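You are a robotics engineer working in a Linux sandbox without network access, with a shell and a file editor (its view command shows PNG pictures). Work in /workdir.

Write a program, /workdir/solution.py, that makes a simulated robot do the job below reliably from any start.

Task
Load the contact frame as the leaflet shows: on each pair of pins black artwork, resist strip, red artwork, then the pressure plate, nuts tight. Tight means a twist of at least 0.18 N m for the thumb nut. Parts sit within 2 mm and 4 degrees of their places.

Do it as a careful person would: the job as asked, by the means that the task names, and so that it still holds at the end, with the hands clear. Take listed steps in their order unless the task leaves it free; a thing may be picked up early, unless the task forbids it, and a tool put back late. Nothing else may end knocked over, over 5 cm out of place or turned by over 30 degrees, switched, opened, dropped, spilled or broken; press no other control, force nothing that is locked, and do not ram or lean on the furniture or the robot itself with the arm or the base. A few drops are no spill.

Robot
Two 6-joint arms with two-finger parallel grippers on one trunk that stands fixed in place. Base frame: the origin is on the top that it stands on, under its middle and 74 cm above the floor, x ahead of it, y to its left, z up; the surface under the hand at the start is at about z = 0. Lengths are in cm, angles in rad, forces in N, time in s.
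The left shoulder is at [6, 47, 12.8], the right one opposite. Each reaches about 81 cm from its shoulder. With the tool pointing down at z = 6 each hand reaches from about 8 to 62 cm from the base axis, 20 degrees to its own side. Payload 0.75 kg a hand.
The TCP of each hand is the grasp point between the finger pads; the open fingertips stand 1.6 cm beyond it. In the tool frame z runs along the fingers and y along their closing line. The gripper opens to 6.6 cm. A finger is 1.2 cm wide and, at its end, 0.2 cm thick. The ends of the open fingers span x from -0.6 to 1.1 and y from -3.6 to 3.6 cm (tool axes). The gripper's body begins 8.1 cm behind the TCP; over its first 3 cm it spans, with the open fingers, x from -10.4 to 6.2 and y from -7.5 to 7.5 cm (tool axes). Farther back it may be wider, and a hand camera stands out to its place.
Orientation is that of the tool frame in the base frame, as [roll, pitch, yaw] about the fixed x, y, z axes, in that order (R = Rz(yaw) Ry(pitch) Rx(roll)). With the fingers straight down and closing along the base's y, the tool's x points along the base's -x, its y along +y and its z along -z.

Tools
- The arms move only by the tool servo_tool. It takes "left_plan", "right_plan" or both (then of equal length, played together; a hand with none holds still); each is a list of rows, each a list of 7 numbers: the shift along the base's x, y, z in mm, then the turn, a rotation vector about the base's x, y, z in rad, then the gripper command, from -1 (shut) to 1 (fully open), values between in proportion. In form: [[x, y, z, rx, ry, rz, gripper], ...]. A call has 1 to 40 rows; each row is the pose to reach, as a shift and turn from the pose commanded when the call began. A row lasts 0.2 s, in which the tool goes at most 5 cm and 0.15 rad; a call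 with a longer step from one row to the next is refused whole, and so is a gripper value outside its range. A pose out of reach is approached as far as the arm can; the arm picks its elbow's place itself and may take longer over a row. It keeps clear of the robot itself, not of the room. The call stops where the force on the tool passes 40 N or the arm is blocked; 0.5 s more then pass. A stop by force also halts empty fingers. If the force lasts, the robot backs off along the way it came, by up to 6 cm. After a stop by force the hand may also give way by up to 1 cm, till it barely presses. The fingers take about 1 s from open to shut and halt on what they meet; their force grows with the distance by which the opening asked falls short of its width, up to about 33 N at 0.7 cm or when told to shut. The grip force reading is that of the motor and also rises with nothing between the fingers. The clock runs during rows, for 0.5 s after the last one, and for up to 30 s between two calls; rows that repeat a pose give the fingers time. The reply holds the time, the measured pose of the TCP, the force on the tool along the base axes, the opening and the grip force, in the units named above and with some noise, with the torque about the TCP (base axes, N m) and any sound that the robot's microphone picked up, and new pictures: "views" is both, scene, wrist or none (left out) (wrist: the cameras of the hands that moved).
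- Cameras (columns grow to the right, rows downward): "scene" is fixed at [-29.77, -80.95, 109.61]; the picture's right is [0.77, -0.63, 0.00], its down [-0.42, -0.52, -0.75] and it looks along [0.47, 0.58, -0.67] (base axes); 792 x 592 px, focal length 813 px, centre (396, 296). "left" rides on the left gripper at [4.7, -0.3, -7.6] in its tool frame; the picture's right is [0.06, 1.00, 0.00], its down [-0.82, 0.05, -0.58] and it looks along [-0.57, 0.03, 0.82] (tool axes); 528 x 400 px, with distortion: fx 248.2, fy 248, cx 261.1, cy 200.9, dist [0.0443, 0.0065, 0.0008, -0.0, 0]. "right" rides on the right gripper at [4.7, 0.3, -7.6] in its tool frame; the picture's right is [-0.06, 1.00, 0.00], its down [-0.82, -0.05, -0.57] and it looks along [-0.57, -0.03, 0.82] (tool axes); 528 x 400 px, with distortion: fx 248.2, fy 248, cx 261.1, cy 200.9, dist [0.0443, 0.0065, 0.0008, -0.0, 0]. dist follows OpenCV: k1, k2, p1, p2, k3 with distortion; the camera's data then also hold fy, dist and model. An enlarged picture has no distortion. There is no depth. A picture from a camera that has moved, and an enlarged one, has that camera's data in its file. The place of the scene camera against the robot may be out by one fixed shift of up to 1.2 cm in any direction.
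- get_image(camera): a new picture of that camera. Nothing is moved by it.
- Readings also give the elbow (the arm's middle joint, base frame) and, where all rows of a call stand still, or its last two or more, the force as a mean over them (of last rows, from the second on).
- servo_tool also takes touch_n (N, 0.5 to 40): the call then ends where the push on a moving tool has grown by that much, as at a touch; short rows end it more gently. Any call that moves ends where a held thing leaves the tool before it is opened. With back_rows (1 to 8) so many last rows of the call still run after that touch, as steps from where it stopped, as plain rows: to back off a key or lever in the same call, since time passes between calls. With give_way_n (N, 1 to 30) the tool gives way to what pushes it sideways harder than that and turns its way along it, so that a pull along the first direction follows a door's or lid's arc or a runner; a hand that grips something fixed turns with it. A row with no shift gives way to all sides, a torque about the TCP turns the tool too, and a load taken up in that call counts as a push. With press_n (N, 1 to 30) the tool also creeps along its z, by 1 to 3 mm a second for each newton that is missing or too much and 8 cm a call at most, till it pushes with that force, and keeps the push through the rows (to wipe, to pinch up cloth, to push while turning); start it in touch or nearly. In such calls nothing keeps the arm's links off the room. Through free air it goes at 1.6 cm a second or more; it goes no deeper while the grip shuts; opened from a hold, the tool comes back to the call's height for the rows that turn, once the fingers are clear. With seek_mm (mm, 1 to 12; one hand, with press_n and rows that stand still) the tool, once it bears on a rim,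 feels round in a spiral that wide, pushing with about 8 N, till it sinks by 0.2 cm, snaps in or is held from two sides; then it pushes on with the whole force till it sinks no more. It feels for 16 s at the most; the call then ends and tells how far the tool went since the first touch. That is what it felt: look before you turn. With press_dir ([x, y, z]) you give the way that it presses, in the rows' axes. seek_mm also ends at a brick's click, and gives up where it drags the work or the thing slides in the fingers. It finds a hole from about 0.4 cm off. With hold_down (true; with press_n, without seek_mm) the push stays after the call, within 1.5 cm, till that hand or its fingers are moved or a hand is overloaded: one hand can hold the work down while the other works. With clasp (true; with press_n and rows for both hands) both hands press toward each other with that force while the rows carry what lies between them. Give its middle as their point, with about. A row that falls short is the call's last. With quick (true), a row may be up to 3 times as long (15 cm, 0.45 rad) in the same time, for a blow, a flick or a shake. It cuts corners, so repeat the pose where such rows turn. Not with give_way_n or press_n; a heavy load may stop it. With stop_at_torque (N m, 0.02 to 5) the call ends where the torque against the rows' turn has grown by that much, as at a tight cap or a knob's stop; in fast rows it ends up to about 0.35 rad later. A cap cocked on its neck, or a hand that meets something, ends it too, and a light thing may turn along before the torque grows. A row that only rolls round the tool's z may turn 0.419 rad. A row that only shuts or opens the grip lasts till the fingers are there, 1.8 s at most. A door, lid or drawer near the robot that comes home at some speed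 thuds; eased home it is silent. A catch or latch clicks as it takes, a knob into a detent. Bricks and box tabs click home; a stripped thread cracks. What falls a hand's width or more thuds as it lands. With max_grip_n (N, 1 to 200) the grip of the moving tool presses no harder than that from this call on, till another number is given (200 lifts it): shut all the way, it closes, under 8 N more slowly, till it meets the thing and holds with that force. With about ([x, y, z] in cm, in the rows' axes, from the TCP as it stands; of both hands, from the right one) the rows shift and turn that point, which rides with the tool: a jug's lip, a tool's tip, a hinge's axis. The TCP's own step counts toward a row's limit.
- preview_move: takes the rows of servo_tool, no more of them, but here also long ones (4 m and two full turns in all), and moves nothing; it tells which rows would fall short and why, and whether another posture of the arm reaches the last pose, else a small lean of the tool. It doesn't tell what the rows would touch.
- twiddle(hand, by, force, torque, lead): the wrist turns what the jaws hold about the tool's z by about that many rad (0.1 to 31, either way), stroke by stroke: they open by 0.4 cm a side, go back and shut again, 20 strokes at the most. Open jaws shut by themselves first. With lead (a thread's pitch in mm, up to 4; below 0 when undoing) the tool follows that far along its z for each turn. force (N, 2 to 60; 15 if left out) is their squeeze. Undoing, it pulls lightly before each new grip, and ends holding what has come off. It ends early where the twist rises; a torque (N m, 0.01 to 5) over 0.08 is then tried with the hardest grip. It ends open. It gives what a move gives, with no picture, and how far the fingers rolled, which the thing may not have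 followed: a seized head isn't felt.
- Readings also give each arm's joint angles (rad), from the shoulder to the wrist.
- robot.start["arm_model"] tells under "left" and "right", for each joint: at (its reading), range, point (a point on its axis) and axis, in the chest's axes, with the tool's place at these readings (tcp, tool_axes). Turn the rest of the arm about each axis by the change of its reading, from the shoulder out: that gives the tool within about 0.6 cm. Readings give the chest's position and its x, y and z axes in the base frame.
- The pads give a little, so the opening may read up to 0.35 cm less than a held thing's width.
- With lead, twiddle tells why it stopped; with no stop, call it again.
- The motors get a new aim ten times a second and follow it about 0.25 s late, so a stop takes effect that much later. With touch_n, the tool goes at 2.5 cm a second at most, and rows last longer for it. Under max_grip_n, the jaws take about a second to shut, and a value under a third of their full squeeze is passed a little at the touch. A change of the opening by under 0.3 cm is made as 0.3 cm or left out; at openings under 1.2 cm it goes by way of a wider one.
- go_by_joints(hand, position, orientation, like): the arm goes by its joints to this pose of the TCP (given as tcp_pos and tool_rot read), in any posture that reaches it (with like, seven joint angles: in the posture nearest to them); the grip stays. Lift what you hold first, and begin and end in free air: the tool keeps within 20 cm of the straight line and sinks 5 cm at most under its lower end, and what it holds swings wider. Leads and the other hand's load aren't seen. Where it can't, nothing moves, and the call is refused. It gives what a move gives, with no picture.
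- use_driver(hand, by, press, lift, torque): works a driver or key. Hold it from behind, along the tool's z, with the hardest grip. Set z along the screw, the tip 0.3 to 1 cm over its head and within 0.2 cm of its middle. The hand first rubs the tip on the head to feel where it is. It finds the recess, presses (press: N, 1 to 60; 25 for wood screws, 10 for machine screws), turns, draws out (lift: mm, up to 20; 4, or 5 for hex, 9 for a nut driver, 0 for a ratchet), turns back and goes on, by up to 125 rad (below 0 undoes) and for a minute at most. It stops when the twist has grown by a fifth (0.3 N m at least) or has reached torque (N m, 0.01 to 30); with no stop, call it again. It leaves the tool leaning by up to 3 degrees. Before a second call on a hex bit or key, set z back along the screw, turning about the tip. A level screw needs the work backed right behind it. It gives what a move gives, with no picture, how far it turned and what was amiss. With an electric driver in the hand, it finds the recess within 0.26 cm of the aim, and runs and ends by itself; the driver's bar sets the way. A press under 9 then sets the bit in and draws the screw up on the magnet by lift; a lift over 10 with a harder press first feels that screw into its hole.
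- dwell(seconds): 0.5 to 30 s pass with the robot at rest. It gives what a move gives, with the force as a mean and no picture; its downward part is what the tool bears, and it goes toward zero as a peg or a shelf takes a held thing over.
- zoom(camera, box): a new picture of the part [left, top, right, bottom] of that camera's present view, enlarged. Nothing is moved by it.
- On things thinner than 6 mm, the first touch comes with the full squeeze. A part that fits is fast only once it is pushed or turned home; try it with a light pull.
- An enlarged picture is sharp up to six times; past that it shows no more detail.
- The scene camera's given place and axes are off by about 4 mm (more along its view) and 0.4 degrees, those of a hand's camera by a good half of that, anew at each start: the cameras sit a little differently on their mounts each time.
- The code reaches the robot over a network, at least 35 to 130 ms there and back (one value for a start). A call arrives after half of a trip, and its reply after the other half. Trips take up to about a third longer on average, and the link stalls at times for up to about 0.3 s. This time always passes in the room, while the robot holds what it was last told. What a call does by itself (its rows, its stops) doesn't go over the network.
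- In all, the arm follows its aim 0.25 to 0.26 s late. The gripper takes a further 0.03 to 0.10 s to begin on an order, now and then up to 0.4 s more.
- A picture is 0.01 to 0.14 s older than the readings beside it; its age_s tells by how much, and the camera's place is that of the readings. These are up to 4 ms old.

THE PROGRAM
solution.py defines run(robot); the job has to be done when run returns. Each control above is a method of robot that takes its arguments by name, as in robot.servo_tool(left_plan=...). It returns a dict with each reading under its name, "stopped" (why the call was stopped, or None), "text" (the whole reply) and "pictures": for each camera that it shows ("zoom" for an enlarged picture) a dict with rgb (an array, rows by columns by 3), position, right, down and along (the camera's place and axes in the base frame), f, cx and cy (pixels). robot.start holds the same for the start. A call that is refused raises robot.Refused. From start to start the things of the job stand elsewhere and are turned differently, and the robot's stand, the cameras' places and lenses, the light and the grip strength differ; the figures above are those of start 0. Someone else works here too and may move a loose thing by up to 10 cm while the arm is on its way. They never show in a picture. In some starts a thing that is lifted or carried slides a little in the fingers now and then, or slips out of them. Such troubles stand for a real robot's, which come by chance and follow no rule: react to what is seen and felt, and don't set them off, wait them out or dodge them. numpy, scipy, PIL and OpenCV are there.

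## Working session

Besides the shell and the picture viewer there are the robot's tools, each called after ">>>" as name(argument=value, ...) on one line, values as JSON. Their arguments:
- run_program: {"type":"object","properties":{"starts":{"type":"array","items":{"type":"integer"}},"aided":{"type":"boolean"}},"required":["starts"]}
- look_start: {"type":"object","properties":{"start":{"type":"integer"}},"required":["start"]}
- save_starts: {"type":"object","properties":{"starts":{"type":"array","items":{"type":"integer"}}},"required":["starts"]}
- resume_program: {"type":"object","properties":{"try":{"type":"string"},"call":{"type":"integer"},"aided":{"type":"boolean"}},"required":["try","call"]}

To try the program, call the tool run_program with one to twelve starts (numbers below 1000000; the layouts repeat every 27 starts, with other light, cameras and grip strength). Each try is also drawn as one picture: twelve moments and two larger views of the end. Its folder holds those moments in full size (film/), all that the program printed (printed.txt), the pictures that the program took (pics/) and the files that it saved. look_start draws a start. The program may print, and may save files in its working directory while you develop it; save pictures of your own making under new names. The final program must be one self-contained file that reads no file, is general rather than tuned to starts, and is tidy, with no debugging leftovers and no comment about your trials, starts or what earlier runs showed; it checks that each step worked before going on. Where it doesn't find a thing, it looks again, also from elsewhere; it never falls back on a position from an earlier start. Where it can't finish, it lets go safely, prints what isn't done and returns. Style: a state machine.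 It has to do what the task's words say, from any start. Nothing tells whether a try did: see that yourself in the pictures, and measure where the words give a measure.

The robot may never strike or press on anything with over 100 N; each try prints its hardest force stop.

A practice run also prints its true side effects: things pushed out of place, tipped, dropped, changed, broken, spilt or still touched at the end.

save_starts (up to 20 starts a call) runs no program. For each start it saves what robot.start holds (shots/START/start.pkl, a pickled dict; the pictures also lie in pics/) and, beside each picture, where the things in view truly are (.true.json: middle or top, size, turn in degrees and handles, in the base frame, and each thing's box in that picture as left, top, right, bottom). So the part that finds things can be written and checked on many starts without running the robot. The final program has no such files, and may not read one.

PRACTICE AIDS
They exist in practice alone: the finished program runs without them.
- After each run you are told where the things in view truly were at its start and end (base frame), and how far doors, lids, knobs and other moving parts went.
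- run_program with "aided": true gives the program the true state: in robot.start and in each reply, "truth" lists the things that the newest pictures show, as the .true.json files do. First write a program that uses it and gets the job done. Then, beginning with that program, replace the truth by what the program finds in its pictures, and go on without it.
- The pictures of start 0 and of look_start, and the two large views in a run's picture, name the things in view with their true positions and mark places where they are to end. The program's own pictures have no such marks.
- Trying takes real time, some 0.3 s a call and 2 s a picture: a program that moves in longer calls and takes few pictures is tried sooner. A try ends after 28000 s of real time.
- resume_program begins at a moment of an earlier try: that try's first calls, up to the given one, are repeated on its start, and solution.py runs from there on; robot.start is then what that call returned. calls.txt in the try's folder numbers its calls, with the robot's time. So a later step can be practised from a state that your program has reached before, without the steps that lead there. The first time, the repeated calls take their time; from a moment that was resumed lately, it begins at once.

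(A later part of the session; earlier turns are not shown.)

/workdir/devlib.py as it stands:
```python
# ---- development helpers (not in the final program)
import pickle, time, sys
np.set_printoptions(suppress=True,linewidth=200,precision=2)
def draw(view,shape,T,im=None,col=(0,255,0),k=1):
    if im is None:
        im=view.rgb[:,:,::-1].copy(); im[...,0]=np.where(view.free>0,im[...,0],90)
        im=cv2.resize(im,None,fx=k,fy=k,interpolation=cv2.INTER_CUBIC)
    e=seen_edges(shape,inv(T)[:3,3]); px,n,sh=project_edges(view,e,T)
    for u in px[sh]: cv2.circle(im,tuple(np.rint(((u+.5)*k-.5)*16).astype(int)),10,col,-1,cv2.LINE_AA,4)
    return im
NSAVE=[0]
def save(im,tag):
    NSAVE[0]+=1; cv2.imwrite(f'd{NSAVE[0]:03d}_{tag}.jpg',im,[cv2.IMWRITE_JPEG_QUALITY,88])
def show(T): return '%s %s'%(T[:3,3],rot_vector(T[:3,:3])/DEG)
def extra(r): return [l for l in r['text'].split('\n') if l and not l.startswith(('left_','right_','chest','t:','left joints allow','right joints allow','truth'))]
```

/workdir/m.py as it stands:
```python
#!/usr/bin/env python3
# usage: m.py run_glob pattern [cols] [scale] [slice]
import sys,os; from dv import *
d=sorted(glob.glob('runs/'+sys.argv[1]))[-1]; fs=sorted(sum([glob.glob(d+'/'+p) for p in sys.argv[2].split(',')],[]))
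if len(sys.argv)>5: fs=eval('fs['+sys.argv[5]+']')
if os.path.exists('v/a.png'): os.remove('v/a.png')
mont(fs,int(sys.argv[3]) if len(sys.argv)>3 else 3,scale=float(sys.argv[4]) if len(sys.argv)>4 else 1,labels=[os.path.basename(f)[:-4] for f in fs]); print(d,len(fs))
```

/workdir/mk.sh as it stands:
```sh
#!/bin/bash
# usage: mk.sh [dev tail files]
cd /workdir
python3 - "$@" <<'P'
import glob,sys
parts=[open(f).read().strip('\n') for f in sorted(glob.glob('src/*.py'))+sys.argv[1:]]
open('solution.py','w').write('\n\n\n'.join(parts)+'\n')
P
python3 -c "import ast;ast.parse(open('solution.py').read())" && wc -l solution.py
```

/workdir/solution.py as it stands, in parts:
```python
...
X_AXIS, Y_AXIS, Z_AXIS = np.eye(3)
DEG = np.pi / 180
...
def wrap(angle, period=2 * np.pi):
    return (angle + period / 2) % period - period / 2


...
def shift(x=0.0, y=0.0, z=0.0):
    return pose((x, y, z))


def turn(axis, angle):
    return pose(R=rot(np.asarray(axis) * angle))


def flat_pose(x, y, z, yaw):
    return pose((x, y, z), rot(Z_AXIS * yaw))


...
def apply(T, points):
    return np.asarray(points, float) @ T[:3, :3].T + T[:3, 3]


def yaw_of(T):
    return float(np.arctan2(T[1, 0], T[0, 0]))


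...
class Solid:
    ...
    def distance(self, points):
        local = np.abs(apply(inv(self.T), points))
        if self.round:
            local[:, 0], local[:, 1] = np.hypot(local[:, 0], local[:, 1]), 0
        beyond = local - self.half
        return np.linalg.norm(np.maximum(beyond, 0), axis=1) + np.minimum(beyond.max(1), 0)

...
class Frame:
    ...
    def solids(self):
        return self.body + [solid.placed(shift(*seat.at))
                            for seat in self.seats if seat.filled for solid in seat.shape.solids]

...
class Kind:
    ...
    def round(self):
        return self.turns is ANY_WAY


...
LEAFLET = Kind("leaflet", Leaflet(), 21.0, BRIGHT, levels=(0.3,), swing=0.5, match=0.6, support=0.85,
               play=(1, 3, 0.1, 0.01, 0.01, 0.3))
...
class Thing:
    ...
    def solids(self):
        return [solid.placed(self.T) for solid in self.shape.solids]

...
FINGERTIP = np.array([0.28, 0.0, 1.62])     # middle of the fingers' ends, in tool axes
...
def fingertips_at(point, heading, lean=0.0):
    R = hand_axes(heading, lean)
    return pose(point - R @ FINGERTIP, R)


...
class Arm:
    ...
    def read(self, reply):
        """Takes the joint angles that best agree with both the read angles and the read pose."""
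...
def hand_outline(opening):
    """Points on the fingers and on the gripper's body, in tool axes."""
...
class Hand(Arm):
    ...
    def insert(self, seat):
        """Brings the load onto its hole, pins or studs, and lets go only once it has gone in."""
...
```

View /workdir/runs/092_start1021/film.png

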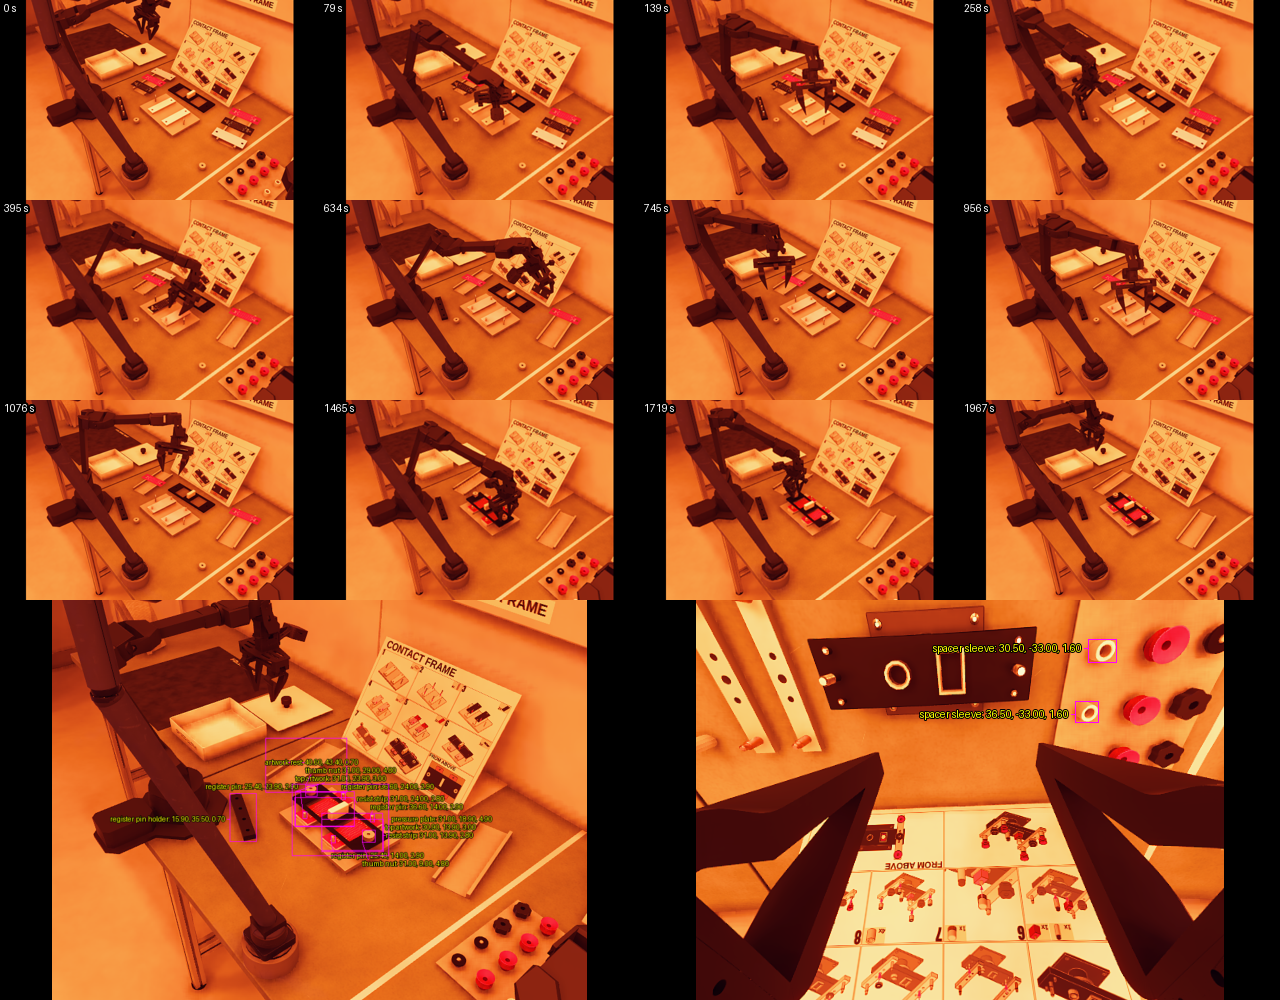

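```bash
cd /workdir; grep -h "things leaflet" runs/087_start157/log.txt runs/082_start130/log.txt runs/090_start184/log.txt | cut -c1-100 | head; cat > /tmp/g.py <<'E'
import pickle,glob,sys,re
sys.path.insert(0,'/workdir')
from solution import *
for run,tips,head in (('087_start157',(55.3,1.1,0.7),101),('082_start130',(53.5,0.8,0.7),101),('090_start184',(53.2,1.3,0.7),102)):
    m=re.findall(r'leaflet\(([-\d.]+),([-\d.]+),([-\d.]+)\|([-\d]+)\)',open(f'runs/{run}/log.txt').read())
    x,y,z,yaw=map(float,m[0]); L=Thing(LEAFLET,flat_pose(x,y,0,yaw*DEG))
    T=fingertips_at(np.array(tips),head*DEG,30*DEG)
    f,b=hand_outline(6.6)
    extra=np.array([(xx,s*yy,zz) for s in(-1,1) for xx,yy,zz in ((2.5,7.5,-11),(-2.5,7.5,-11),(6.2,7.5,-8.1),(6.2,7.5,-11),(6.2,2.3,-11),(0,7.5,-9.5))])
    P=np.vstack([f,b,extra]); d=L.solids[0].distance(apply(T,P))
    print(run,m[0]); 
    for k in np.argsort(d)[:6]: print('   ',P[k],round(d[k],2),apply(T,P[k]).round(1),'extra' if k>=len(f)+len(b) else '')
E
python3 /tmp/g.py; ls runs/087_start157 | grep -E "d0(79|80|81|82)"; ls runs/087_start157/pics | awk -F_ '$1>=383 && $1<=425' | grep png
```

```text
[58]    things leaflet(56.9,25.7,0.00|0)
[57]    things leaflet(54.7,25.5,0.00|1)
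[57]    things leaflet(54.3,26.2,0.00|1)
087_start157 ('56.9', '25.7', '0.00', '0')
    [-2.5 -7.5 -8.1] -0.08 [61.3  9.7  7.7] 
    [-1.2 -6.  -4. ] 0.18 [60.4  6.3  4.8] 
    [ 2.5 -7.5 -8.1] 0.46 [62.1  5.4 10.2] 
    [-0.7 -4.7 -1. ] 0.81 [59.5  4.1  2.5] 
    [ 0.  -7.5 -9.5] 0.91 [61.6  8.2 10.2] extra
    [ -2.5  -7.5 -11. ] 1.42 [61.  11.1 10.2] extra
082_start130 ('54.7', '25.5', '0.00', '1')
    [-2.5 -7.5 -8.1] -0.18 [59.5  9.4  7.7] 
    [-1.2 -6.  -4. ] 0.23 [58.6  6.   4.8] 
    [ 2.5 -7.5 -8.1] 0.42 [60.3  5.1 10.2] 
    [ 0.  -7.5 -9.5] 0.83 [59.8  7.9 10.2] extra
    [-0.7 -4.7 -1. ] 0.94 [57.7  3.8  2.5] 
    [ -2.5  -7.5 -11. ] 1.3 [59.2 10.8 10.2] extra
090_start184 ('54.3', '26.2', '0.00', '1')
    [-2.5 -7.5 -8.1] -0.13 [59.  10.   7.7] 
    [-1.2 -6.  -4. ] 0.23 [58.2  6.5  4.8] 
    [ 2.5 -7.5 -8.1] 0.4 [59.9  5.7 10.2] 
    [ 0.  -7.5 -9.5] 0.86 [59.3  8.5 10.2] extra
    [-0.7 -4.7 -1. ] 1.06 [57.3  4.4  2.5] 
    [ -2.5  -7.5 -11. ] 1.36 [58.7 11.4 10.2] extra
d079_Strip.jpg
d080_Strip.jpg
d081_Strip.jpg
d082_Strip.jpg
383_left.png
389_left.png
392_left.png
400_left.png
405_left.png
408_left.png
415_left.png
421_left.png
```

```bash
cd /workdir; cat > /tmp/g.py <<'E'
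import pickle,glob,sys,re
sys.path.insert(0,'/workdir')
from solution import *
for run,(px,py,pyaw) in (('087_start157',(56.9,-4.1,-74)),('082_start130',(55.2,-4.5,-74)),('090_start184',(54.7,-3.7,-74))):
    m=re.findall(r'leaflet\(([-\d.]+),([-\d.]+),([-\d.]+)\|([-\d]+)\)',open(f'runs/{run}/log.txt').read())
    x,y,z,yaw=map(float,m[0]); L=Thing(LEAFLET,flat_pose(x,y,0,yaw*DEG))
    P0=flat_pose(px,py,1.4,pyaw*DEG)
    for tilt in (-8,8):
        over=turn(Z_AXIS,np.pi)@shift(5.2)
        T=P0@over@shift(z=-0.4-2.5*np.sin(8*DEG))@turn(X_AXIS,tilt*DEG)@fingertips_at(np.zeros(3),0.0,30*DEG)
        if abs(wrap(yaw_of(T)+np.pi)/DEG-101.5)>2: continue
        f,b=hand_outline(6.6)
        extra=np.array([(xx,s*yy,zz) for s in(-1,1) for xx,yy,zz in ((2.5,7.5,-11),(-2.5,7.5,-11),(6.2,7.5,-8.1),(-10.4,2.5,-20),(-10.4,7.5,-8.1),(-5,7.5,-8.1),(0,4.5,-20))])
        P=np.vstack([f,b,extra]); d=L.solids[0].distance(apply(T,P))
        print(run,m[0],tilt,apply(T,FINGERTIP).round(1)); 
        for k in np.argsort(d)[:7]: print('   ',P[k],round(d[k],2),apply(T,P[k]).round(1),'extra' if k>=len(f)+len(b) else '')
E
python3 /tmp/g.py; python3 m.py '087_start157' 'pics/383_left.png,pics/389_left.png,pics/392_left.png,pics/400_left.png,pics/415_left.png,pics/421_left.png' 3 1
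```

```text
087_start157 ('56.9', '25.7', '0.00', '0') -8 [55.5  0.9  0.7]
    [-1.2 -6.  -4. ] 0.39 [59.5  6.3  5.6] 
    [-0.7 -4.7 -1. ] 0.51 [59.1  4.2  3.1] 
    [-10.4  -7.5  -8.1] 1.0 [58.3 16.4  4.7] extra
    [-0.5 -4.1  0.3] 1.46 [58.9  3.3  2. ] 
    [-5.  -7.5 -8.1] 1.54 [59.2 11.8  7.4] extra
    [-2.5 -7.5 -8.1] 1.79 [59.7  9.7  8.7] 
    [ 2.6 -6.  -4. ] 1.79 [60.2  3.1  7.5] 
082_start130 ('54.7', '25.5', '0.00', '1') -8 [53.8  0.5  0.7]
    [-1.2 -6.  -4. ] 0.25 [57.8  5.9  5.6] 
    [-10.4  -7.5  -8.1] 0.72 [56.6 16.   4.7] extra
    [-0.7 -4.7 -1. ] 0.76 [57.4  3.8  3.1] 
    [-5.  -7.5 -8.1] 1.32 [57.5 11.4  7.4] extra
    [-2.5 -7.5 -8.1] 1.6 [58.   9.3  8.7] 
    [-0.5 -4.1  0.3] 1.71 [57.2  2.9  2. ] 
    [ 2.6 -6.  -4. ] 2.0 [58.5  2.7  7.5] 
090_start184 ('54.3', '26.2', '0.00', '1') -8 [53.3  1.3  0.7]
    [-1.2 -6.  -4. ] 0.34 [57.3  6.7  5.6] 
    [-0.7 -4.7 -1. ] 0.65 [56.9  4.6  3.1] 
    [-10.4  -7.5  -8.1] 0.8 [56.1 16.8  4.7] extra
    [-5.  -7.5 -8.1] 1.4 [57.  12.2  7.4] extra
    [-0.5 -4.1  0.3] 1.6 [56.7  3.7  2. ] 
    [-2.5 -7.5 -8.1] 1.68 [57.5 10.1  8.7] 
    [ 2.6 -6.  -4. ] 1.94 [58.   3.5  7.5] 
runs/087_start157 6
```

View /workdir/v/a.png

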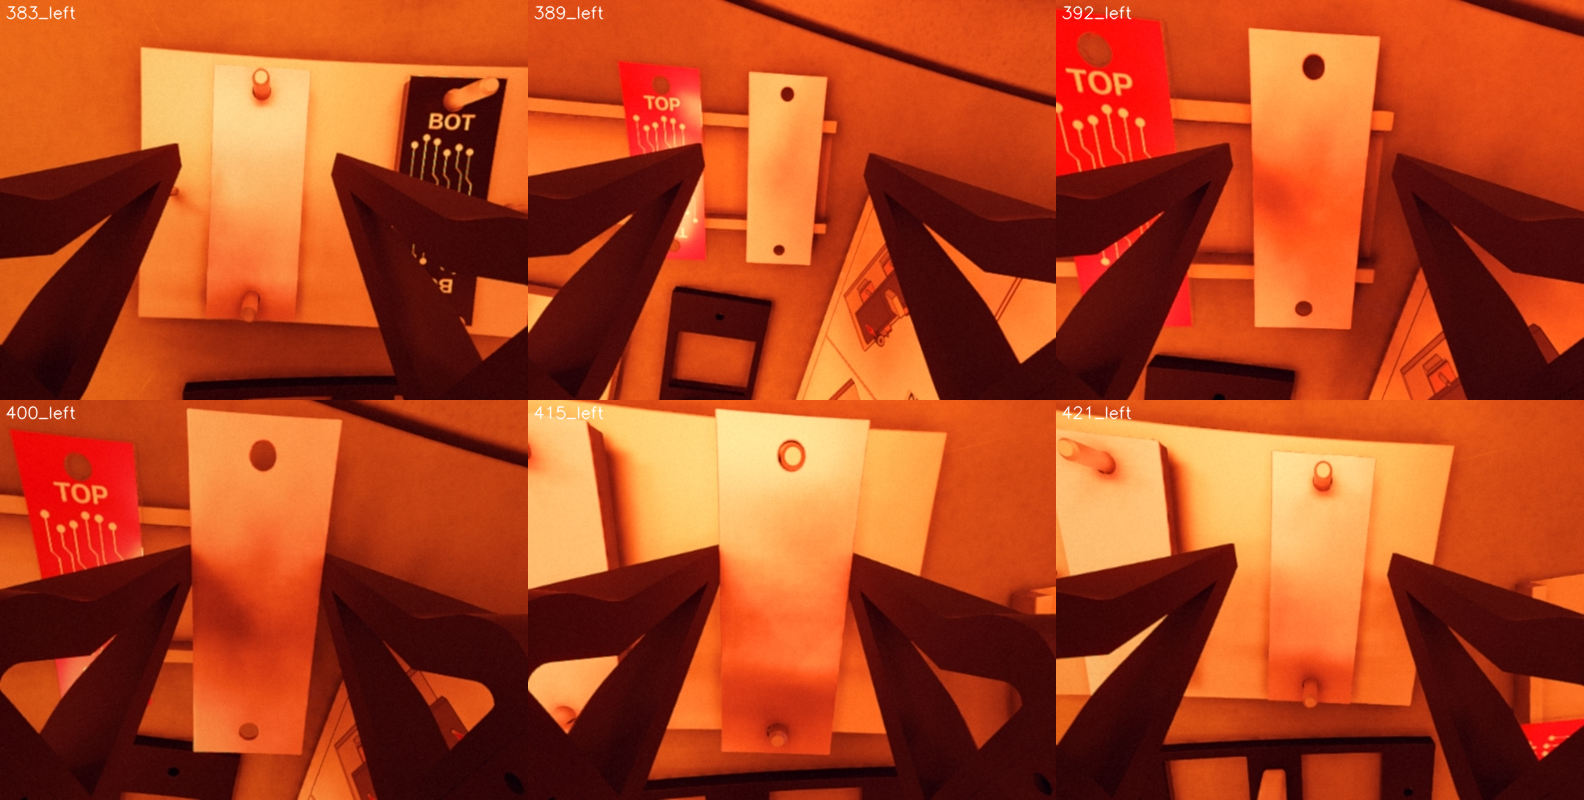

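```bash
cd /workdir; cp solution.py final_091.py; rm -rf src_091; cp -r src src_091; ./mk.sh devlib.py trace.py
```

```text
2183 solution.py
```

>>> run_program(starts=[211,238,265,292,319,346], aided=true)

```text
start 211: the program ran to its end; ended at 3482 s after 1883 calls; force stops 0; side effects: none; picture: runs/093_start211/film.png
truly, at the start (base frame, cm): bottom artwork middle [32.8, 41.6, 1.6], turned 13.0 degrees; resist strip middle [48.4, 45.1, 1.5], turned 13.0 degrees; top artwork middle [40.6, 43.4, 1.6], turned 13.0 degrees; bottom artwork middle [47.9, -6.1, 1.6], turned 16.0 degrees; resist strip middle [40.3, -8.3, 1.5], turned 16.0 degrees; top artwork middle [55.6, -3.9, 1.6], turned 16.0 degrees; pressure plate middle [47.3, 22.0, 1.7], turned -85.0 degrees; thumb nut middle [21.7, -11.6, 0.8], turned 108.0 degrees; thumb nut middle [16.5, 23.8, 0.8], turned 128.0 degrees; leaflet middle [59.9, -51.0, 13.3], turned -90.0 degrees; spacer sleeve middle [42.5, -33.0, 1.6], turned 90.0 degrees; spacer sleeve middle [36.5, -33.0, 1.6], turned 90.0 degrees; spacer sleeve middle [30.5, -33.0, 1.6], turned 90.0 degrees; bellows cup middle [42.5, -27.5, 2.0], turned -90.0 degrees; bellows cup middle [36.5, -27.5, 2.0], turned -90.0 degrees; spacer sleeve middle [24.5, -33.0, 1.6], turned 90.0 degrees
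truly, at the end (base frame, cm): register pin middle [36.6, 24.0, 2.9], turned 87.0 degrees; resist strip middle [31.0, 23.9, 2.8], turned 90.0 degrees; top artwork middle [40.6, 43.4, 1.6], turned 13.0 degrees; resist strip middle [31.0, 14.0, 2.8], turned -90.0 degrees; top artwork middle [56.0, -4.0, 1.6], turned 16.0 degrees; pressure plate middle [47.3, 22.0, 1.7], turned -85.0 degrees; thumb nut middle [21.7, -11.6, 0.8], turned 108.0 degrees; thumb nut middle [16.5, 23.8, 0.8], turned 128.0 degrees; artwork rest middle [40.6, 43.4, 0.7], turned -77.0 degrees; spacer sleeve middle [30.5, -33.0, 1.6], turned 90.0 degrees; spacer sleeve middle [36.5, -33.0, 1.6], turned 90.0 degrees; spacer sleeve middle [24.5, -33.0, 1.6], turned 90.0 degrees; spacer sleeve middle [42.5, -33.0, 1.6], turned 90.0 degrees; bellows cup middle [30.5, -27.5, 2.0], turned -90.0 degrees; bellows cup middle [36.5, -27.5, 2.0], turned -90.0 degrees; bellows cup middle [42.5, -27.5, 2.0], turned -90.0 degrees
PICK: the left hand is held off [53.9  1.3  1.9]
PICK: the right hand is held off [ 57.2 -10.8   1.9]
PICK: the left hand is held off [53.9  1.2  1.9]
PICK: the right hand is held off [ 57.2 -10.9   1.9]
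PICK: the left hand is held off [53.9  1.3  1.9]
PICK: the right hand is held off [ 57.2 -10.9   1.9]
PICK: the right hand is held off [ 57.2 -10.8   1.9]
PICK: the left hand stopped: out of reach
PICK: the left hand is held off [53.9  1.2  1.9]
PICK: the right hand is held off [ 57.3 -10.9   1.8]
PICK: the left hand is held off [53.9  1.4  1.8]
Not done: a red artwork is not in its place; a pressure plate is not in its place; a thumb nut is not in its place.
cpu 817 [0.0, 0.0]

start 238: the program ran to its end; ended at 1636 s after 1172 calls; force stops 0; side effects: none; picture: runs/093_start238/film.png
truly, at the start (base frame, cm): register pin middle [17.9, 41.0, 2.1], turned 70.0 degrees; register pin middle [16.6, 37.2, 2.1], turned 70.0 degrees; register pin middle [15.2, 33.5, 2.1], turned 70.0 degrees; register pin middle [13.8, 29.7, 2.1], turned 70.0 degrees; bottom artwork middle [32.8, 41.6, 1.6], turned 13.0 degrees; resist strip middle [48.4, 45.1, 1.5], turned 13.0 degrees; top artwork middle [40.6, 43.4, 1.6], turned 13.0 degrees; bottom artwork middle [47.9, -6.1, 1.6], turned 16.0 degrees; resist strip middle [40.3, -8.3, 1.5], turned 16.0 degrees; top artwork middle [55.6, -3.9, 1.6], turned 16.0 degrees; pressure plate middle [47.3, 22.0, 1.7], turned -85.0 degrees; thumb nut middle [21.7, -11.6, 0.8], turned 108.0 degrees; thumb nut middle [16.5, 23.8, 0.8], turned 128.0 degrees; leaflet middle [59.9, -51.0, 13.3], turned -90.0 degrees; spacer sleeve middle [42.5, -33.0, 1.6], turned 90.0 degrees; spacer sleeve middle [36.5, -33.0, 1.6], turned 90.0 degrees
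truly, at the end (base frame, cm): register pin middle [25.4, 14.0, 2.9], turned 37.0 degrees; register pin middle [36.6, 14.0, 2.9], turned 56.0 degrees; register pin middle [25.4, 24.0, 2.9], turned 79.0 degrees; register pin middle [36.6, 24.0, 2.9], turned 99.0 degrees; bottom artwork middle [31.0, 24.0, 2.5], turned -90.0 degrees; resist strip middle [31.0, 24.0, 2.8], turned 90.0 degrees; top artwork middle [30.9, 24.0, 3.0], turned 90.0 degrees; resist strip middle [31.0, 14.0, 2.8], turned 90.0 degrees; top artwork middle [31.0, 14.1, 3.0], turned -90.0 degrees; pressure plate middle [31.0, 18.9, 4.9], turned 90.0 degrees; thumb nut middle [31.0, 29.0, 4.8], turned -126.0 degrees; thumb nut middle [31.0, 9.0, 4.8], turned 175.0 degrees; artwork rest middle [40.6, 43.4, 0.7], turned -77.0 degrees; spacer sleeve middle [36.5, -33.0, 1.6], turned 90.0 degrees; spacer sleeve middle [30.5, -33.0, 1.6], turned 90.0 degrees; spacer sleeve middle [42.5, -33.0, 1.6], turned 90.0 degrees
PICK: the left hand is held off [54.   2.7  1.9]
PICK: the red artwork is not seen at [55.9 -3.3  1.4]
The contact frame is loaded and its nuts are tight.
cpu 168 [np.float64(0.45), np.float64(0.44)]

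start 265: the program ran to its end; ended at 1648 s after 1450 calls; force stops 0; side effects: none; picture: runs/093_start265/film.png
truly, at the start (base frame, cm): register pin middle [17.9, 41.0, 2.1], turned 70.0 degrees; register pin middle [16.6, 37.2, 2.1], turned 70.0 degrees; register pin middle [15.2, 33.5, 2.1], turned 70.0 degrees; register pin middle [13.8, 29.7, 2.1], turned 70.0 degrees; bottom artwork middle [32.8, 41.6, 1.6], turned 13.0 degrees; resist strip middle [48.4, 45.1, 1.5], turned 13.0 degrees; top artwork middle [40.6, 43.4, 1.6], turned 13.0 degrees; bottom artwork middle [47.9, -6.1, 1.6], turned 16.0 degrees; resist strip middle [40.3, -8.3, 1.5], turned 16.0 degrees; top artwork middle [55.6, -3.9, 1.6], turned 16.0 degrees; pressure plate middle [47.3, 22.0, 1.7], turned -85.0 degrees; thumb nut middle [21.7, -11.6, 0.8], turned 108.0 degrees; thumb nut middle [16.5, 23.8, 0.8], turned 128.0 degrees; leaflet middle [59.9, -51.0, 13.3], turned -90.0 degrees; spacer sleeve middle [42.5, -33.0, 1.6], turned 90.0 degrees; spacer sleeve middle [36.5, -33.0, 1.6], turned 90.0 degrees
truly, at the end (base frame, cm): register pin middle [25.3, 13.9, 2.9], turned 34.0 degrees; register pin middle [36.5, 14.0, 2.9], turned 79.0 degrees; register pin middle [25.4, 24.0, 2.9], turned 79.0 degrees; register pin middle [36.6, 23.9, 2.9], turned 92.0 degrees; bottom artwork middle [31.0, 23.9, 2.5], turned 90.0 degrees; resist strip middle [31.0, 23.9, 2.8], turned 90.0 degrees; top artwork middle [30.9, 23.9, 3.0], turned 90.0 degrees; resist strip middle [30.9, 13.9, 2.8], turned 90.0 degrees; top artwork middle [30.9, 13.9, 3.0], turned -90.0 degrees; pressure plate middle [31.0, 19.0, 4.9], turned 90.0 degrees; thumb nut middle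 [31.0, 28.9, 4.8], turned -68.0 degrees; thumb nut middle [30.9, 8.9, 4.8], turned -178.0 degrees; artwork rest middle [40.6, 43.4, 0.7], turned -77.0 degrees; spacer sleeve middle [30.5, -33.0, 1.6], turned 90.0 degrees; spacer sleeve middle [36.5, -33.0, 1.6], turned 90.0 degrees; spacer sleeve middle [42.5, -33.0, 1.6], turned 90.0 degrees
PLACE: the red artwork does not go into its place
PLACE: the red artwork does not go into its place
PLACE: the red artwork does not go into its place
PLACE: the red artwork does not go into its place
PLACE: the red artwork does not go into its place
PLACE: the red artwork does not go into its place
PLACE: the red artwork does not go into its place
PLACE: the red artwork has left the fingers
PLACE: the red artwork has left the fingers
The contact frame is loaded and its nuts are tight.
cpu 79 [np.float64(0.28), np.float64(0.27)]

start 292: the program ran to its end; ended at 1150 s after 918 calls; force stops 0; side effects: none; picture: runs/093_start292/film.png
truly, at the start (base frame, cm): register pin middle [17.9, 41.0, 2.1], turned 70.0 degrees; register pin middle [16.6, 37.2, 2.1], turned 70.0 degrees; register pin middle [15.2, 33.5, 2.1], turned 70.0 degrees; register pin middle [13.8, 29.7, 2.1], turned 70.0 degrees; bottom artwork middle [32.8, 41.6, 1.6], turned 13.0 degrees; resist strip middle [48.4, 45.1, 1.5], turned 13.0 degrees; top artwork middle [40.6, 43.4, 1.6], turned 13.0 degrees; bottom artwork middle [47.9, -6.1, 1.6], turned 16.0 degrees; resist strip middle [40.3, -8.3, 1.5], turned 16.0 degrees; top artwork middle [55.6, -3.9, 1.6], turned 16.0 degrees; pressure plate middle [47.3, 22.0, 1.7], turned -85.0 degrees; thumb nut middle [21.7, -11.6, 0.8], turned 108.0 degrees; thumb nut middle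 [16.5, 23.8, 0.8], turned 128.0 degrees; leaflet middle [59.9, -51.0, 13.3], turned -90.0 degrees; spacer sleeve middle [42.5, -33.0, 1.6], turned 90.0 degrees; spacer sleeve middle [36.5, -33.0, 1.6], turned 90.0 degrees
truly, at the end (base frame, cm): register pin middle [25.4, 14.0, 2.9], turned 34.0 degrees; register pin middle [36.6, 14.0, 2.9], turned 56.0 degrees; register pin middle [25.4, 23.9, 2.9], turned 79.0 degrees; register pin middle [36.6, 23.9, 2.9], turned 101.0 degrees; bottom artwork middle [31.0, 24.0, 2.5], turned -90.0 degrees; resist strip middle [31.1, 23.9, 2.8], turned 90.0 degrees; top artwork middle [31.0, 23.9, 3.0], turned 90.0 degrees; bottom artwork middle [31.1, 14.0, 2.6], turned -90.0 degrees; resist strip middle [31.1, 14.0, 2.8], turned 90.0 degrees; top artwork middle [31.1, 14.0, 3.0], turned -90.0 degrees; pressure plate middle [30.9, 19.0, 4.9], turned 90.0 degrees; thumb nut middle [31.0, 29.0, 4.8], turned -81.0 degrees; thumb nut middle [31.0, 9.0, 4.8], turned 148.0 degrees; artwork rest middle [40.6, 43.4, 0.7], turned -77.0 degrees; spacer sleeve middle [30.5, -33.0, 1.6], turned 90.0 degrees; spacer sleeve middle [36.5, -33.0, 1.6], turned 90.0 degrees
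The contact frame is loaded and its nuts are tight.
cpu 59 [np.float64(0.44), np.float64(0.3)]

start 319: the program ran to its end; ended at 1139 s after 933 calls; force stops 0; side effects: none; picture: runs/093_start319/film.png
truly, at the start (base frame, cm): register pin middle [17.9, 41.0, 2.1], turned 70.0 degrees; register pin middle [16.6, 37.2, 2.1], turned 70.0 degrees; register pin middle [15.2, 33.5, 2.1], turned 70.0 degrees; register pin middle [13.8, 29.7, 2.1], turned 70.0 degrees; bottom artwork middle [32.8, 41.6, 1.6], turned 13.0 degrees; resist strip middle [48.4, 45.1, 1.5], turned 13.0 degrees; top artwork middle [40.6, 43.4, 1.6], turned 13.0 degrees; bottom artwork middle [47.9, -6.1, 1.6], turned 16.0 degrees; resist strip middle [40.3, -8.3, 1.5], turned 16.0 degrees; top artwork middle [55.6, -3.9, 1.6], turned 16.0 degrees; pressure plate middle [47.3, 22.0, 1.7], turned -85.0 degrees; thumb nut middle [21.7, -11.6, 0.8], turned 108.0 degrees; thumb nut middle [16.5, 23.8, 0.8], turned 128.0 degrees; leaflet middle [59.9, -51.0, 13.3], turned -90.0 degrees; spacer sleeve middle [42.5, -33.0, 1.6], turned 90.0 degrees; spacer sleeve middle [36.5, -33.0, 1.6], turned 90.0 degrees
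truly, at the end (base frame, cm): register pin middle [25.4, 14.0, 2.9], turned 34.0 degrees; register pin middle [36.6, 14.0, 2.9], turned 79.0 degrees; register pin middle [25.4, 24.0, 2.9], turned 79.0 degrees; register pin middle [36.6, 24.0, 2.9], turned 101.0 degrees; bottom artwork middle [31.0, 23.9, 2.5], turned -90.0 degrees; resist strip middle [31.1, 23.9, 2.8], turned 90.0 degrees; top artwork middle [31.1, 23.9, 3.0], turned 90.0 degrees; bottom artwork middle [31.1, 14.1, 2.6], turned -90.0 degrees; resist strip middle [31.1, 14.0, 2.8], turned -90.0 degrees; top artwork middle [31.1, 14.0, 3.0], turned -90.0 degrees; pressure plate middle [31.1, 19.0, 4.9], turned 90.0 degrees; thumb nut middle [31.0, 29.0, 4.8], turned -71.0 degrees; thumb nut middle [31.0, 9.0, 4.8], turned 143.0 degrees; artwork rest middle [40.6, 43.4, 0.7], turned -77.0 degrees; spacer sleeve middle [30.5, -33.0, 1.6], turned 90.0 degrees; spacer sleeve middle [36.5, -33.0, 1.6], turned 90.0 degrees
PICK: the left hand is held off [54.9  2.8  1.9]
The contact frame is loaded and its nuts are tight.
cpu 59 [np.float64(0.27), np.float64(0.27)]

start 346: the program ran to its end; ended at 2000 s after 1359 calls; force stops 0; side effects: none; picture: runs/093_start346/film.png
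truly, at the start (base frame, cm): register pin middle [17.9, 41.0, 2.1], turned 70.0 degrees; register pin middle [16.5, 37.2, 2.1], turned 70.0 degrees; register pin middle [15.2, 33.5, 2.1], turned 70.0 degrees; register pin middle [13.8, 29.7, 2.1], turned 70.0 degrees; bottom artwork middle [32.8, 41.6, 1.6], turned 13.0 degrees; resist strip middle [48.4, 45.1, 1.5], turned 13.0 degrees; top artwork middle [40.6, 43.4, 1.6], turned 13.0 degrees; bottom artwork middle [47.9, -6.1, 1.6], turned 16.0 degrees; resist strip middle [40.3, -8.3, 1.5], turned 16.0 degrees; top artwork middle [55.6, -3.9, 1.6], turned 16.0 degrees; pressure plate middle [47.3, 22.0, 1.7], turned -85.0 degrees; thumb nut middle [21.7, -11.6, 0.8], turned 108.0 degrees; thumb nut middle [16.5, 23.8, 0.8], turned 128.0 degrees; artwork rest middle [40.6, 43.4, 0.7], turned -77.0 degrees; contact frame base middle [31.0, 19.0, 2.7], turned -90.0 degrees; artwork rest middle [47.9, -6.1, 0.7], turned -74.0 degrees
truly, at the end (base frame, cm): register pin middle [25.4, 14.0, 2.9], turned 40.0 degrees; register pin middle [25.4, 24.0, 2.9], turned 57.0 degrees; register pin middle [36.6, 24.0, 2.9], turned 84.0 degrees; bottom artwork middle [31.0, 24.0, 2.5], turned 90.0 degrees; resist strip middle [31.0, 23.9, 2.8], turned 90.0 degrees; top artwork middle [31.0, 23.9, 3.0], turned 90.0 degrees; bottom artwork middle [31.0, 14.1, 2.6], turned -90.0 degrees; resist strip middle [30.9, 14.0, 2.8], turned 90.0 degrees; top artwork middle [30.9, 14.0, 3.0], turned -90.0 degrees; pressure plate middle [30.9, 19.0, 4.9], turned 90.0 degrees; thumb nut middle [31.0, 29.0, 4.8], turned -102.0 degrees; thumb nut middle [31.0, 9.0, 4.8], turned 138.0 degrees; artwork rest middle [40.6, 43.4, 0.7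], turned -77.0 degrees; spacer sleeve middle [36.5, -33.0, 1.6], turned 90.0 degrees; spacer sleeve middle [30.5, -33.0, 1.6], turned 90.0 degrees; spacer sleeve middle [42.5, -33.0, 1.6], turned 90.0 degrees
PLACE: the left hand stopped: stopped in row 3 (left hand): the held thing left the tool; the commanded pose is now the measured one
PICK: the left hand is held off [52.9  3.   1.9]
PICK: the red artwork is not seen at [54.8 -3.   1.4]
PICK: the right hand is held off [56.3 -9.   1.9]
The contact frame is loaded and its nuts are tight.
cpu 276 [np.float64(0.35), np.float64(0.35)]
```

```bash
cd /workdir; f=runs/093_start211/log.txt; n=$(grep "TROUBLE the right" $f | head -1 | awk -F'[][]' '{print $2}'); awk -F'[][]' -v n=$n '$2>=n-16 && $2<=n' $f | grep -v preview | cut -c1-190; grep -E "first_allowed (left|right)" $f | grep -E "0\.[67]\]" | awk -F'[][]' '$2>380' | cut -c1-100 | head -20; grep -m2 "things leaflet" $f | cut -c1-80
```

```text
[429]    fit d084 Strip s0.91 v0.84 d18 [0.01 0.01 0.06] [-1.03  0.11  0.03]
[430]    first_allowed right n1 k0 cost3.8 tips[53.  -6.4 14.9] head-150 lean28
[433]    fit d085 Strip s0.93 v1.00 d24 [0.02 0.01 0.02] [-1.3   0.23  0.03]
[434]    first_allowed right n2 k0 cost6.0 tips[57.1 -9.7  0.7] head-70 lean30
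[437]    fit d086 Strip s0.94 v0.67 d19 [-0.    0.08  0.02] [ 0.09 -0.44 -0.09]
[440]    fit d087 Strip s0.91 v0.53 d12 [ 0.03 -0.04 -0.05] [-0.   -1.   -0.25]
[441]    settle miss 0.08 0.18
[444]    settle RAISED the right hand is held off [ 57.2 -10.8   1.9]
[444]       go [ 0.13 -0.08  0.89] dq[ -4.3 -14.3   2.    6.8   4.2   5.3] lead[  5.3   3.1  30.3   6.7 -32.3 -24. ] q[0.48 1.03 0.69 0.51 1.21 1.62]
[444]       go [ 0.13 -0.08  0.91] dq[ -4.1 -14.6   1.8   6.1   4.2   4.9] lead[  5.    3.4  13.9   2.4 -32.3 -23.7] q[0.48 1.03 0.69 0.51 1.21 1.62]
[444]       go [ 0.13 -0.05  0.9 ] dq[ -2.9 -12.5  -2.9   3.2   6.8   4.9] lead[  3.9   1.3  18.6   5.2 -34.8 -23.7] q[0.48 1.03 0.68 0.51 1.22 1.62]
[444] RECOVER t=519 right ('red artwork', (0, -5.0, 2.9)) red artwork(55.8,-4.8,1.40|-75)
[444] TROUBLE the right hand is held off [ 57.2 -10.8   1.9]
[391]    first_allowed left n3 k0 cost5.0 tips[53.9  0.4  0.7] head100 lean30
[409]    first_allowed left n2 k0 cost9.6 tips[54.4  0.3  0.7] head101 lean30
[434]    first_allowed right n2 k0 cost6.0 tips[57.1 -9.7  0.7] head-70 lean30
[593]    first_allowed left n2 k0 cost10.0 tips[54.4  0.3  0.7] head101 lean30
[748]    first_allowed left n2 k0 cost13.3 tips[54.4  0.3  0.7] head101 lean30
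[750]    first_allowed right n2 k0 cost9.8 tips[57.1 -9.8  0.7] head-70 lean30
[910]    first_allowed left n2 k0 cost12.7 tips[54.3  0.2  0.7] head102 lean30
[1074]    first_allowed left n2 k0 cost16.4 tips[54.4  0.3  0.7] head101 lean30
[1076]    first_allowed right n2 k0 cost12.9 tips[57.2 -9.8  0.7] head-70 lean30
[1236]    first_allowed left n2 k1 cost18.3 tips[54.4  0.3  0.7] head100 lean36
[1238]    first_allowed right n2 k0 cost16.3 tips[57.1 -9.7  0.7] head-70 lean30
[1399]    first_allowed left n2 k1 cost18.8 tips[54.4  0.3  0.7] head100 lean36
[1545]    first_allowed left n1 k0 cost17.5 tips[54.4  0.3  0.7] head100 lean30
[1703]    first_allowed left n2 k0 cost21.3 tips[54.4  0.3  0.7] head101 lean30
[1705]    first_allowed right n2 k0 cost19.2 tips[57.2 -9.7  0.7] head-69 lean36
[1864]    first_allowed left n2 k0 cost20.7 tips[54.4  0.3  0.7] head100 lean36
[57]    things leaflet(55.3,25.2,0.00|1)
```

```bash
cd /workdir; f=runs/093_start265/log.txt; n=$(grep -m1 "PICK.*red artwork(5" $f | awk -F'[][]' '{print $2}'); awk -F'[][]' -v n=$n '$2>=n && $2<=n+62' $f | grep -v preview | grep -v "       go" | cut -c1-150
```

```text
[372]    fit d078 Strip s0.87 v1.00 d14 [-0.    0.02 -0.13] [ 0.38 -0.96 -0.02]
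[372] FIND_PART t=390 left ('red artwork', (0, -5.0, 2.9)) 
[372] PICK t=390 left ('red artwork', (0, -5.0, 2.9)) red artwork(54.6,-4.5,1.40|-74)
[373]    first_allowed left n3 k0 cost5.2 tips[53.2  0.5  0.7] head101 lean30
[377]    fit d079 Strip s0.88 v0.72 d19 [ 0.37  0.06 -0.24] [-0.31 -0.06  0.23]
[380]    fit d080 Strip s0.87 v0.55 d13 [ 0.08  0.04 -0.19] [-0.34  0.5   0.08]
[383]    settle miss 0.08 0.29
[391]    settle miss 0.36 0.25
[392]    set_fingers (0, 15.0) -> 4.87 tips[53.29  0.24  0.77]
[392]    RISE [ 0.19  0.25 -0.13] sides [-2.71  1.09  1.33 -2.08 -1.74  2.46] fric [ 2.5 18.5  8.6  3.1  4.9  3. ]
[397]    fit d081 Strip s0.86 v0.42 d12 [ 0.31  0.06 -0.01] [-0.46  1.11  0.69]
[397] PLACE t=413 left ('red artwork', (0, -5.0, 2.9)) 
[398]    first_allowed left n2 k0 cost0.1 tips[35.4 12.9  3.1] head-6 lean31
[402]    fit d082 Strip s0.82 v0.43 d12 [-0.01 -0.04 -0.15] [-3.27  0.95 -0.11]
[402]    fit d083 Frame s0.89 v0.17 d22 [-0.04  0.   -0.03] [-0.02 -0.   -0.07]
[405]    fit d084 Strip s0.82 v0.42 d12 [-0.03  0.   -0.  ] [-2.47  1.34  0.2 ]
[405]    fit d085 Frame s0.91 v0.16 d17 [ 0.03  0.02 -0.01] [0.01 0.   0.01]
[406]    settle miss 0.05 0.05
[407]    dip 0.72 mark[[5.57, -4.96, 4.36], [-5.63, -5.05, 4.43]]
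[408]    dip 0.60 mark[[5.55, -4.88, 4.25], [-5.65, -5.01, 4.47]]
[410]    fit d086 Strip s0.83 v0.42 d12 [ 0.01 -0.02  0.03] [-0.46 -0.42 -0.12]
[413]    fit d087 Strip s0.83 v0.42 d12 [-0.01 -0.01  0.03] [-0.69  0.8   0.15]
[413]    fit d088 Frame s0.91 v0.13 d17 [-0.01  0.01 -0.02] [ 0.02  0.   -0.01]
[415]    settle miss 0.02 0.01
[416]    dip 0.75 mark[[5.6, -4.98, 4.49], [-5.59, -5.06, 4.62]]
[417]    dip 0.76 mark[[5.59, -4.95, 4.44], [-5.6, -5.12, 4.77]]
[419]    fit d089 Strip s0.84 v0.42 d12 [ 0.02 -0.01  0.02] [-0.13 -1.17 -0.37]
[422]    fit d090 Strip s0.77 v0.42 d12 [-0.02  0.02 -0.04] [-0.39  1.09  0.53]
[422]    fit d091 Frame s0.85 v0.13 d16 [-0.   -0.   -0.01] [0.01 0.   0.04]
[426]    settle miss 0.06 0.10
[427]    dip 0.67 mark[[5.59, -4.9, 4.44], [-5.61, -4.94, 4.54]]
[428]    dip 0.69 mark[[5.64, -4.91, 4.42], [-5.56, -5.05, 4.68]]
[430]    fit d092 Strip s0.84 v0.42 d12 [ 0.02 -0.01 -0.  ] [ 0.13 -0.57 -0.28]
[433]    fit d093 Strip s0.73 v0.42 d12 [-0.01  0.03 -0.04] [-0.4  -0.39 -0.23]
[433]    fit d094 Frame s0.97 v0.13 d16 [-0.01 -0.01 -0.01] [0.02 0.   0.01]
```

```bash
cd /workdir && wc -l src/*.py && diff -r src src_091 && echo same; cat mk.sh
```

```text
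   90 src/10_geom.py
  287 src/20_edges.py
  125 src/30_shapes.py
  109 src/33_kinds.py
  142 src/35_search.py
  421 src/40_arm.py
  138 src/50_bench.py
  427 src/60_hand.py
  300 src/70_job.py
 2039 total
same
#!/bin/bash
# usage: mk.sh [dev tail files]
cd /workdir
python3 - "$@" <<'P'
import glob,sys
parts=[open(f).read().strip('\n') for f in sorted(glob.glob('src/*.py'))+sys.argv[1:]]
open('solution.py','w').write('\n\n\n'.join(parts)+'\n')
P
python3 -c "import ast;ast.parse(open('solution.py').read())" && wc -l solution.py
```

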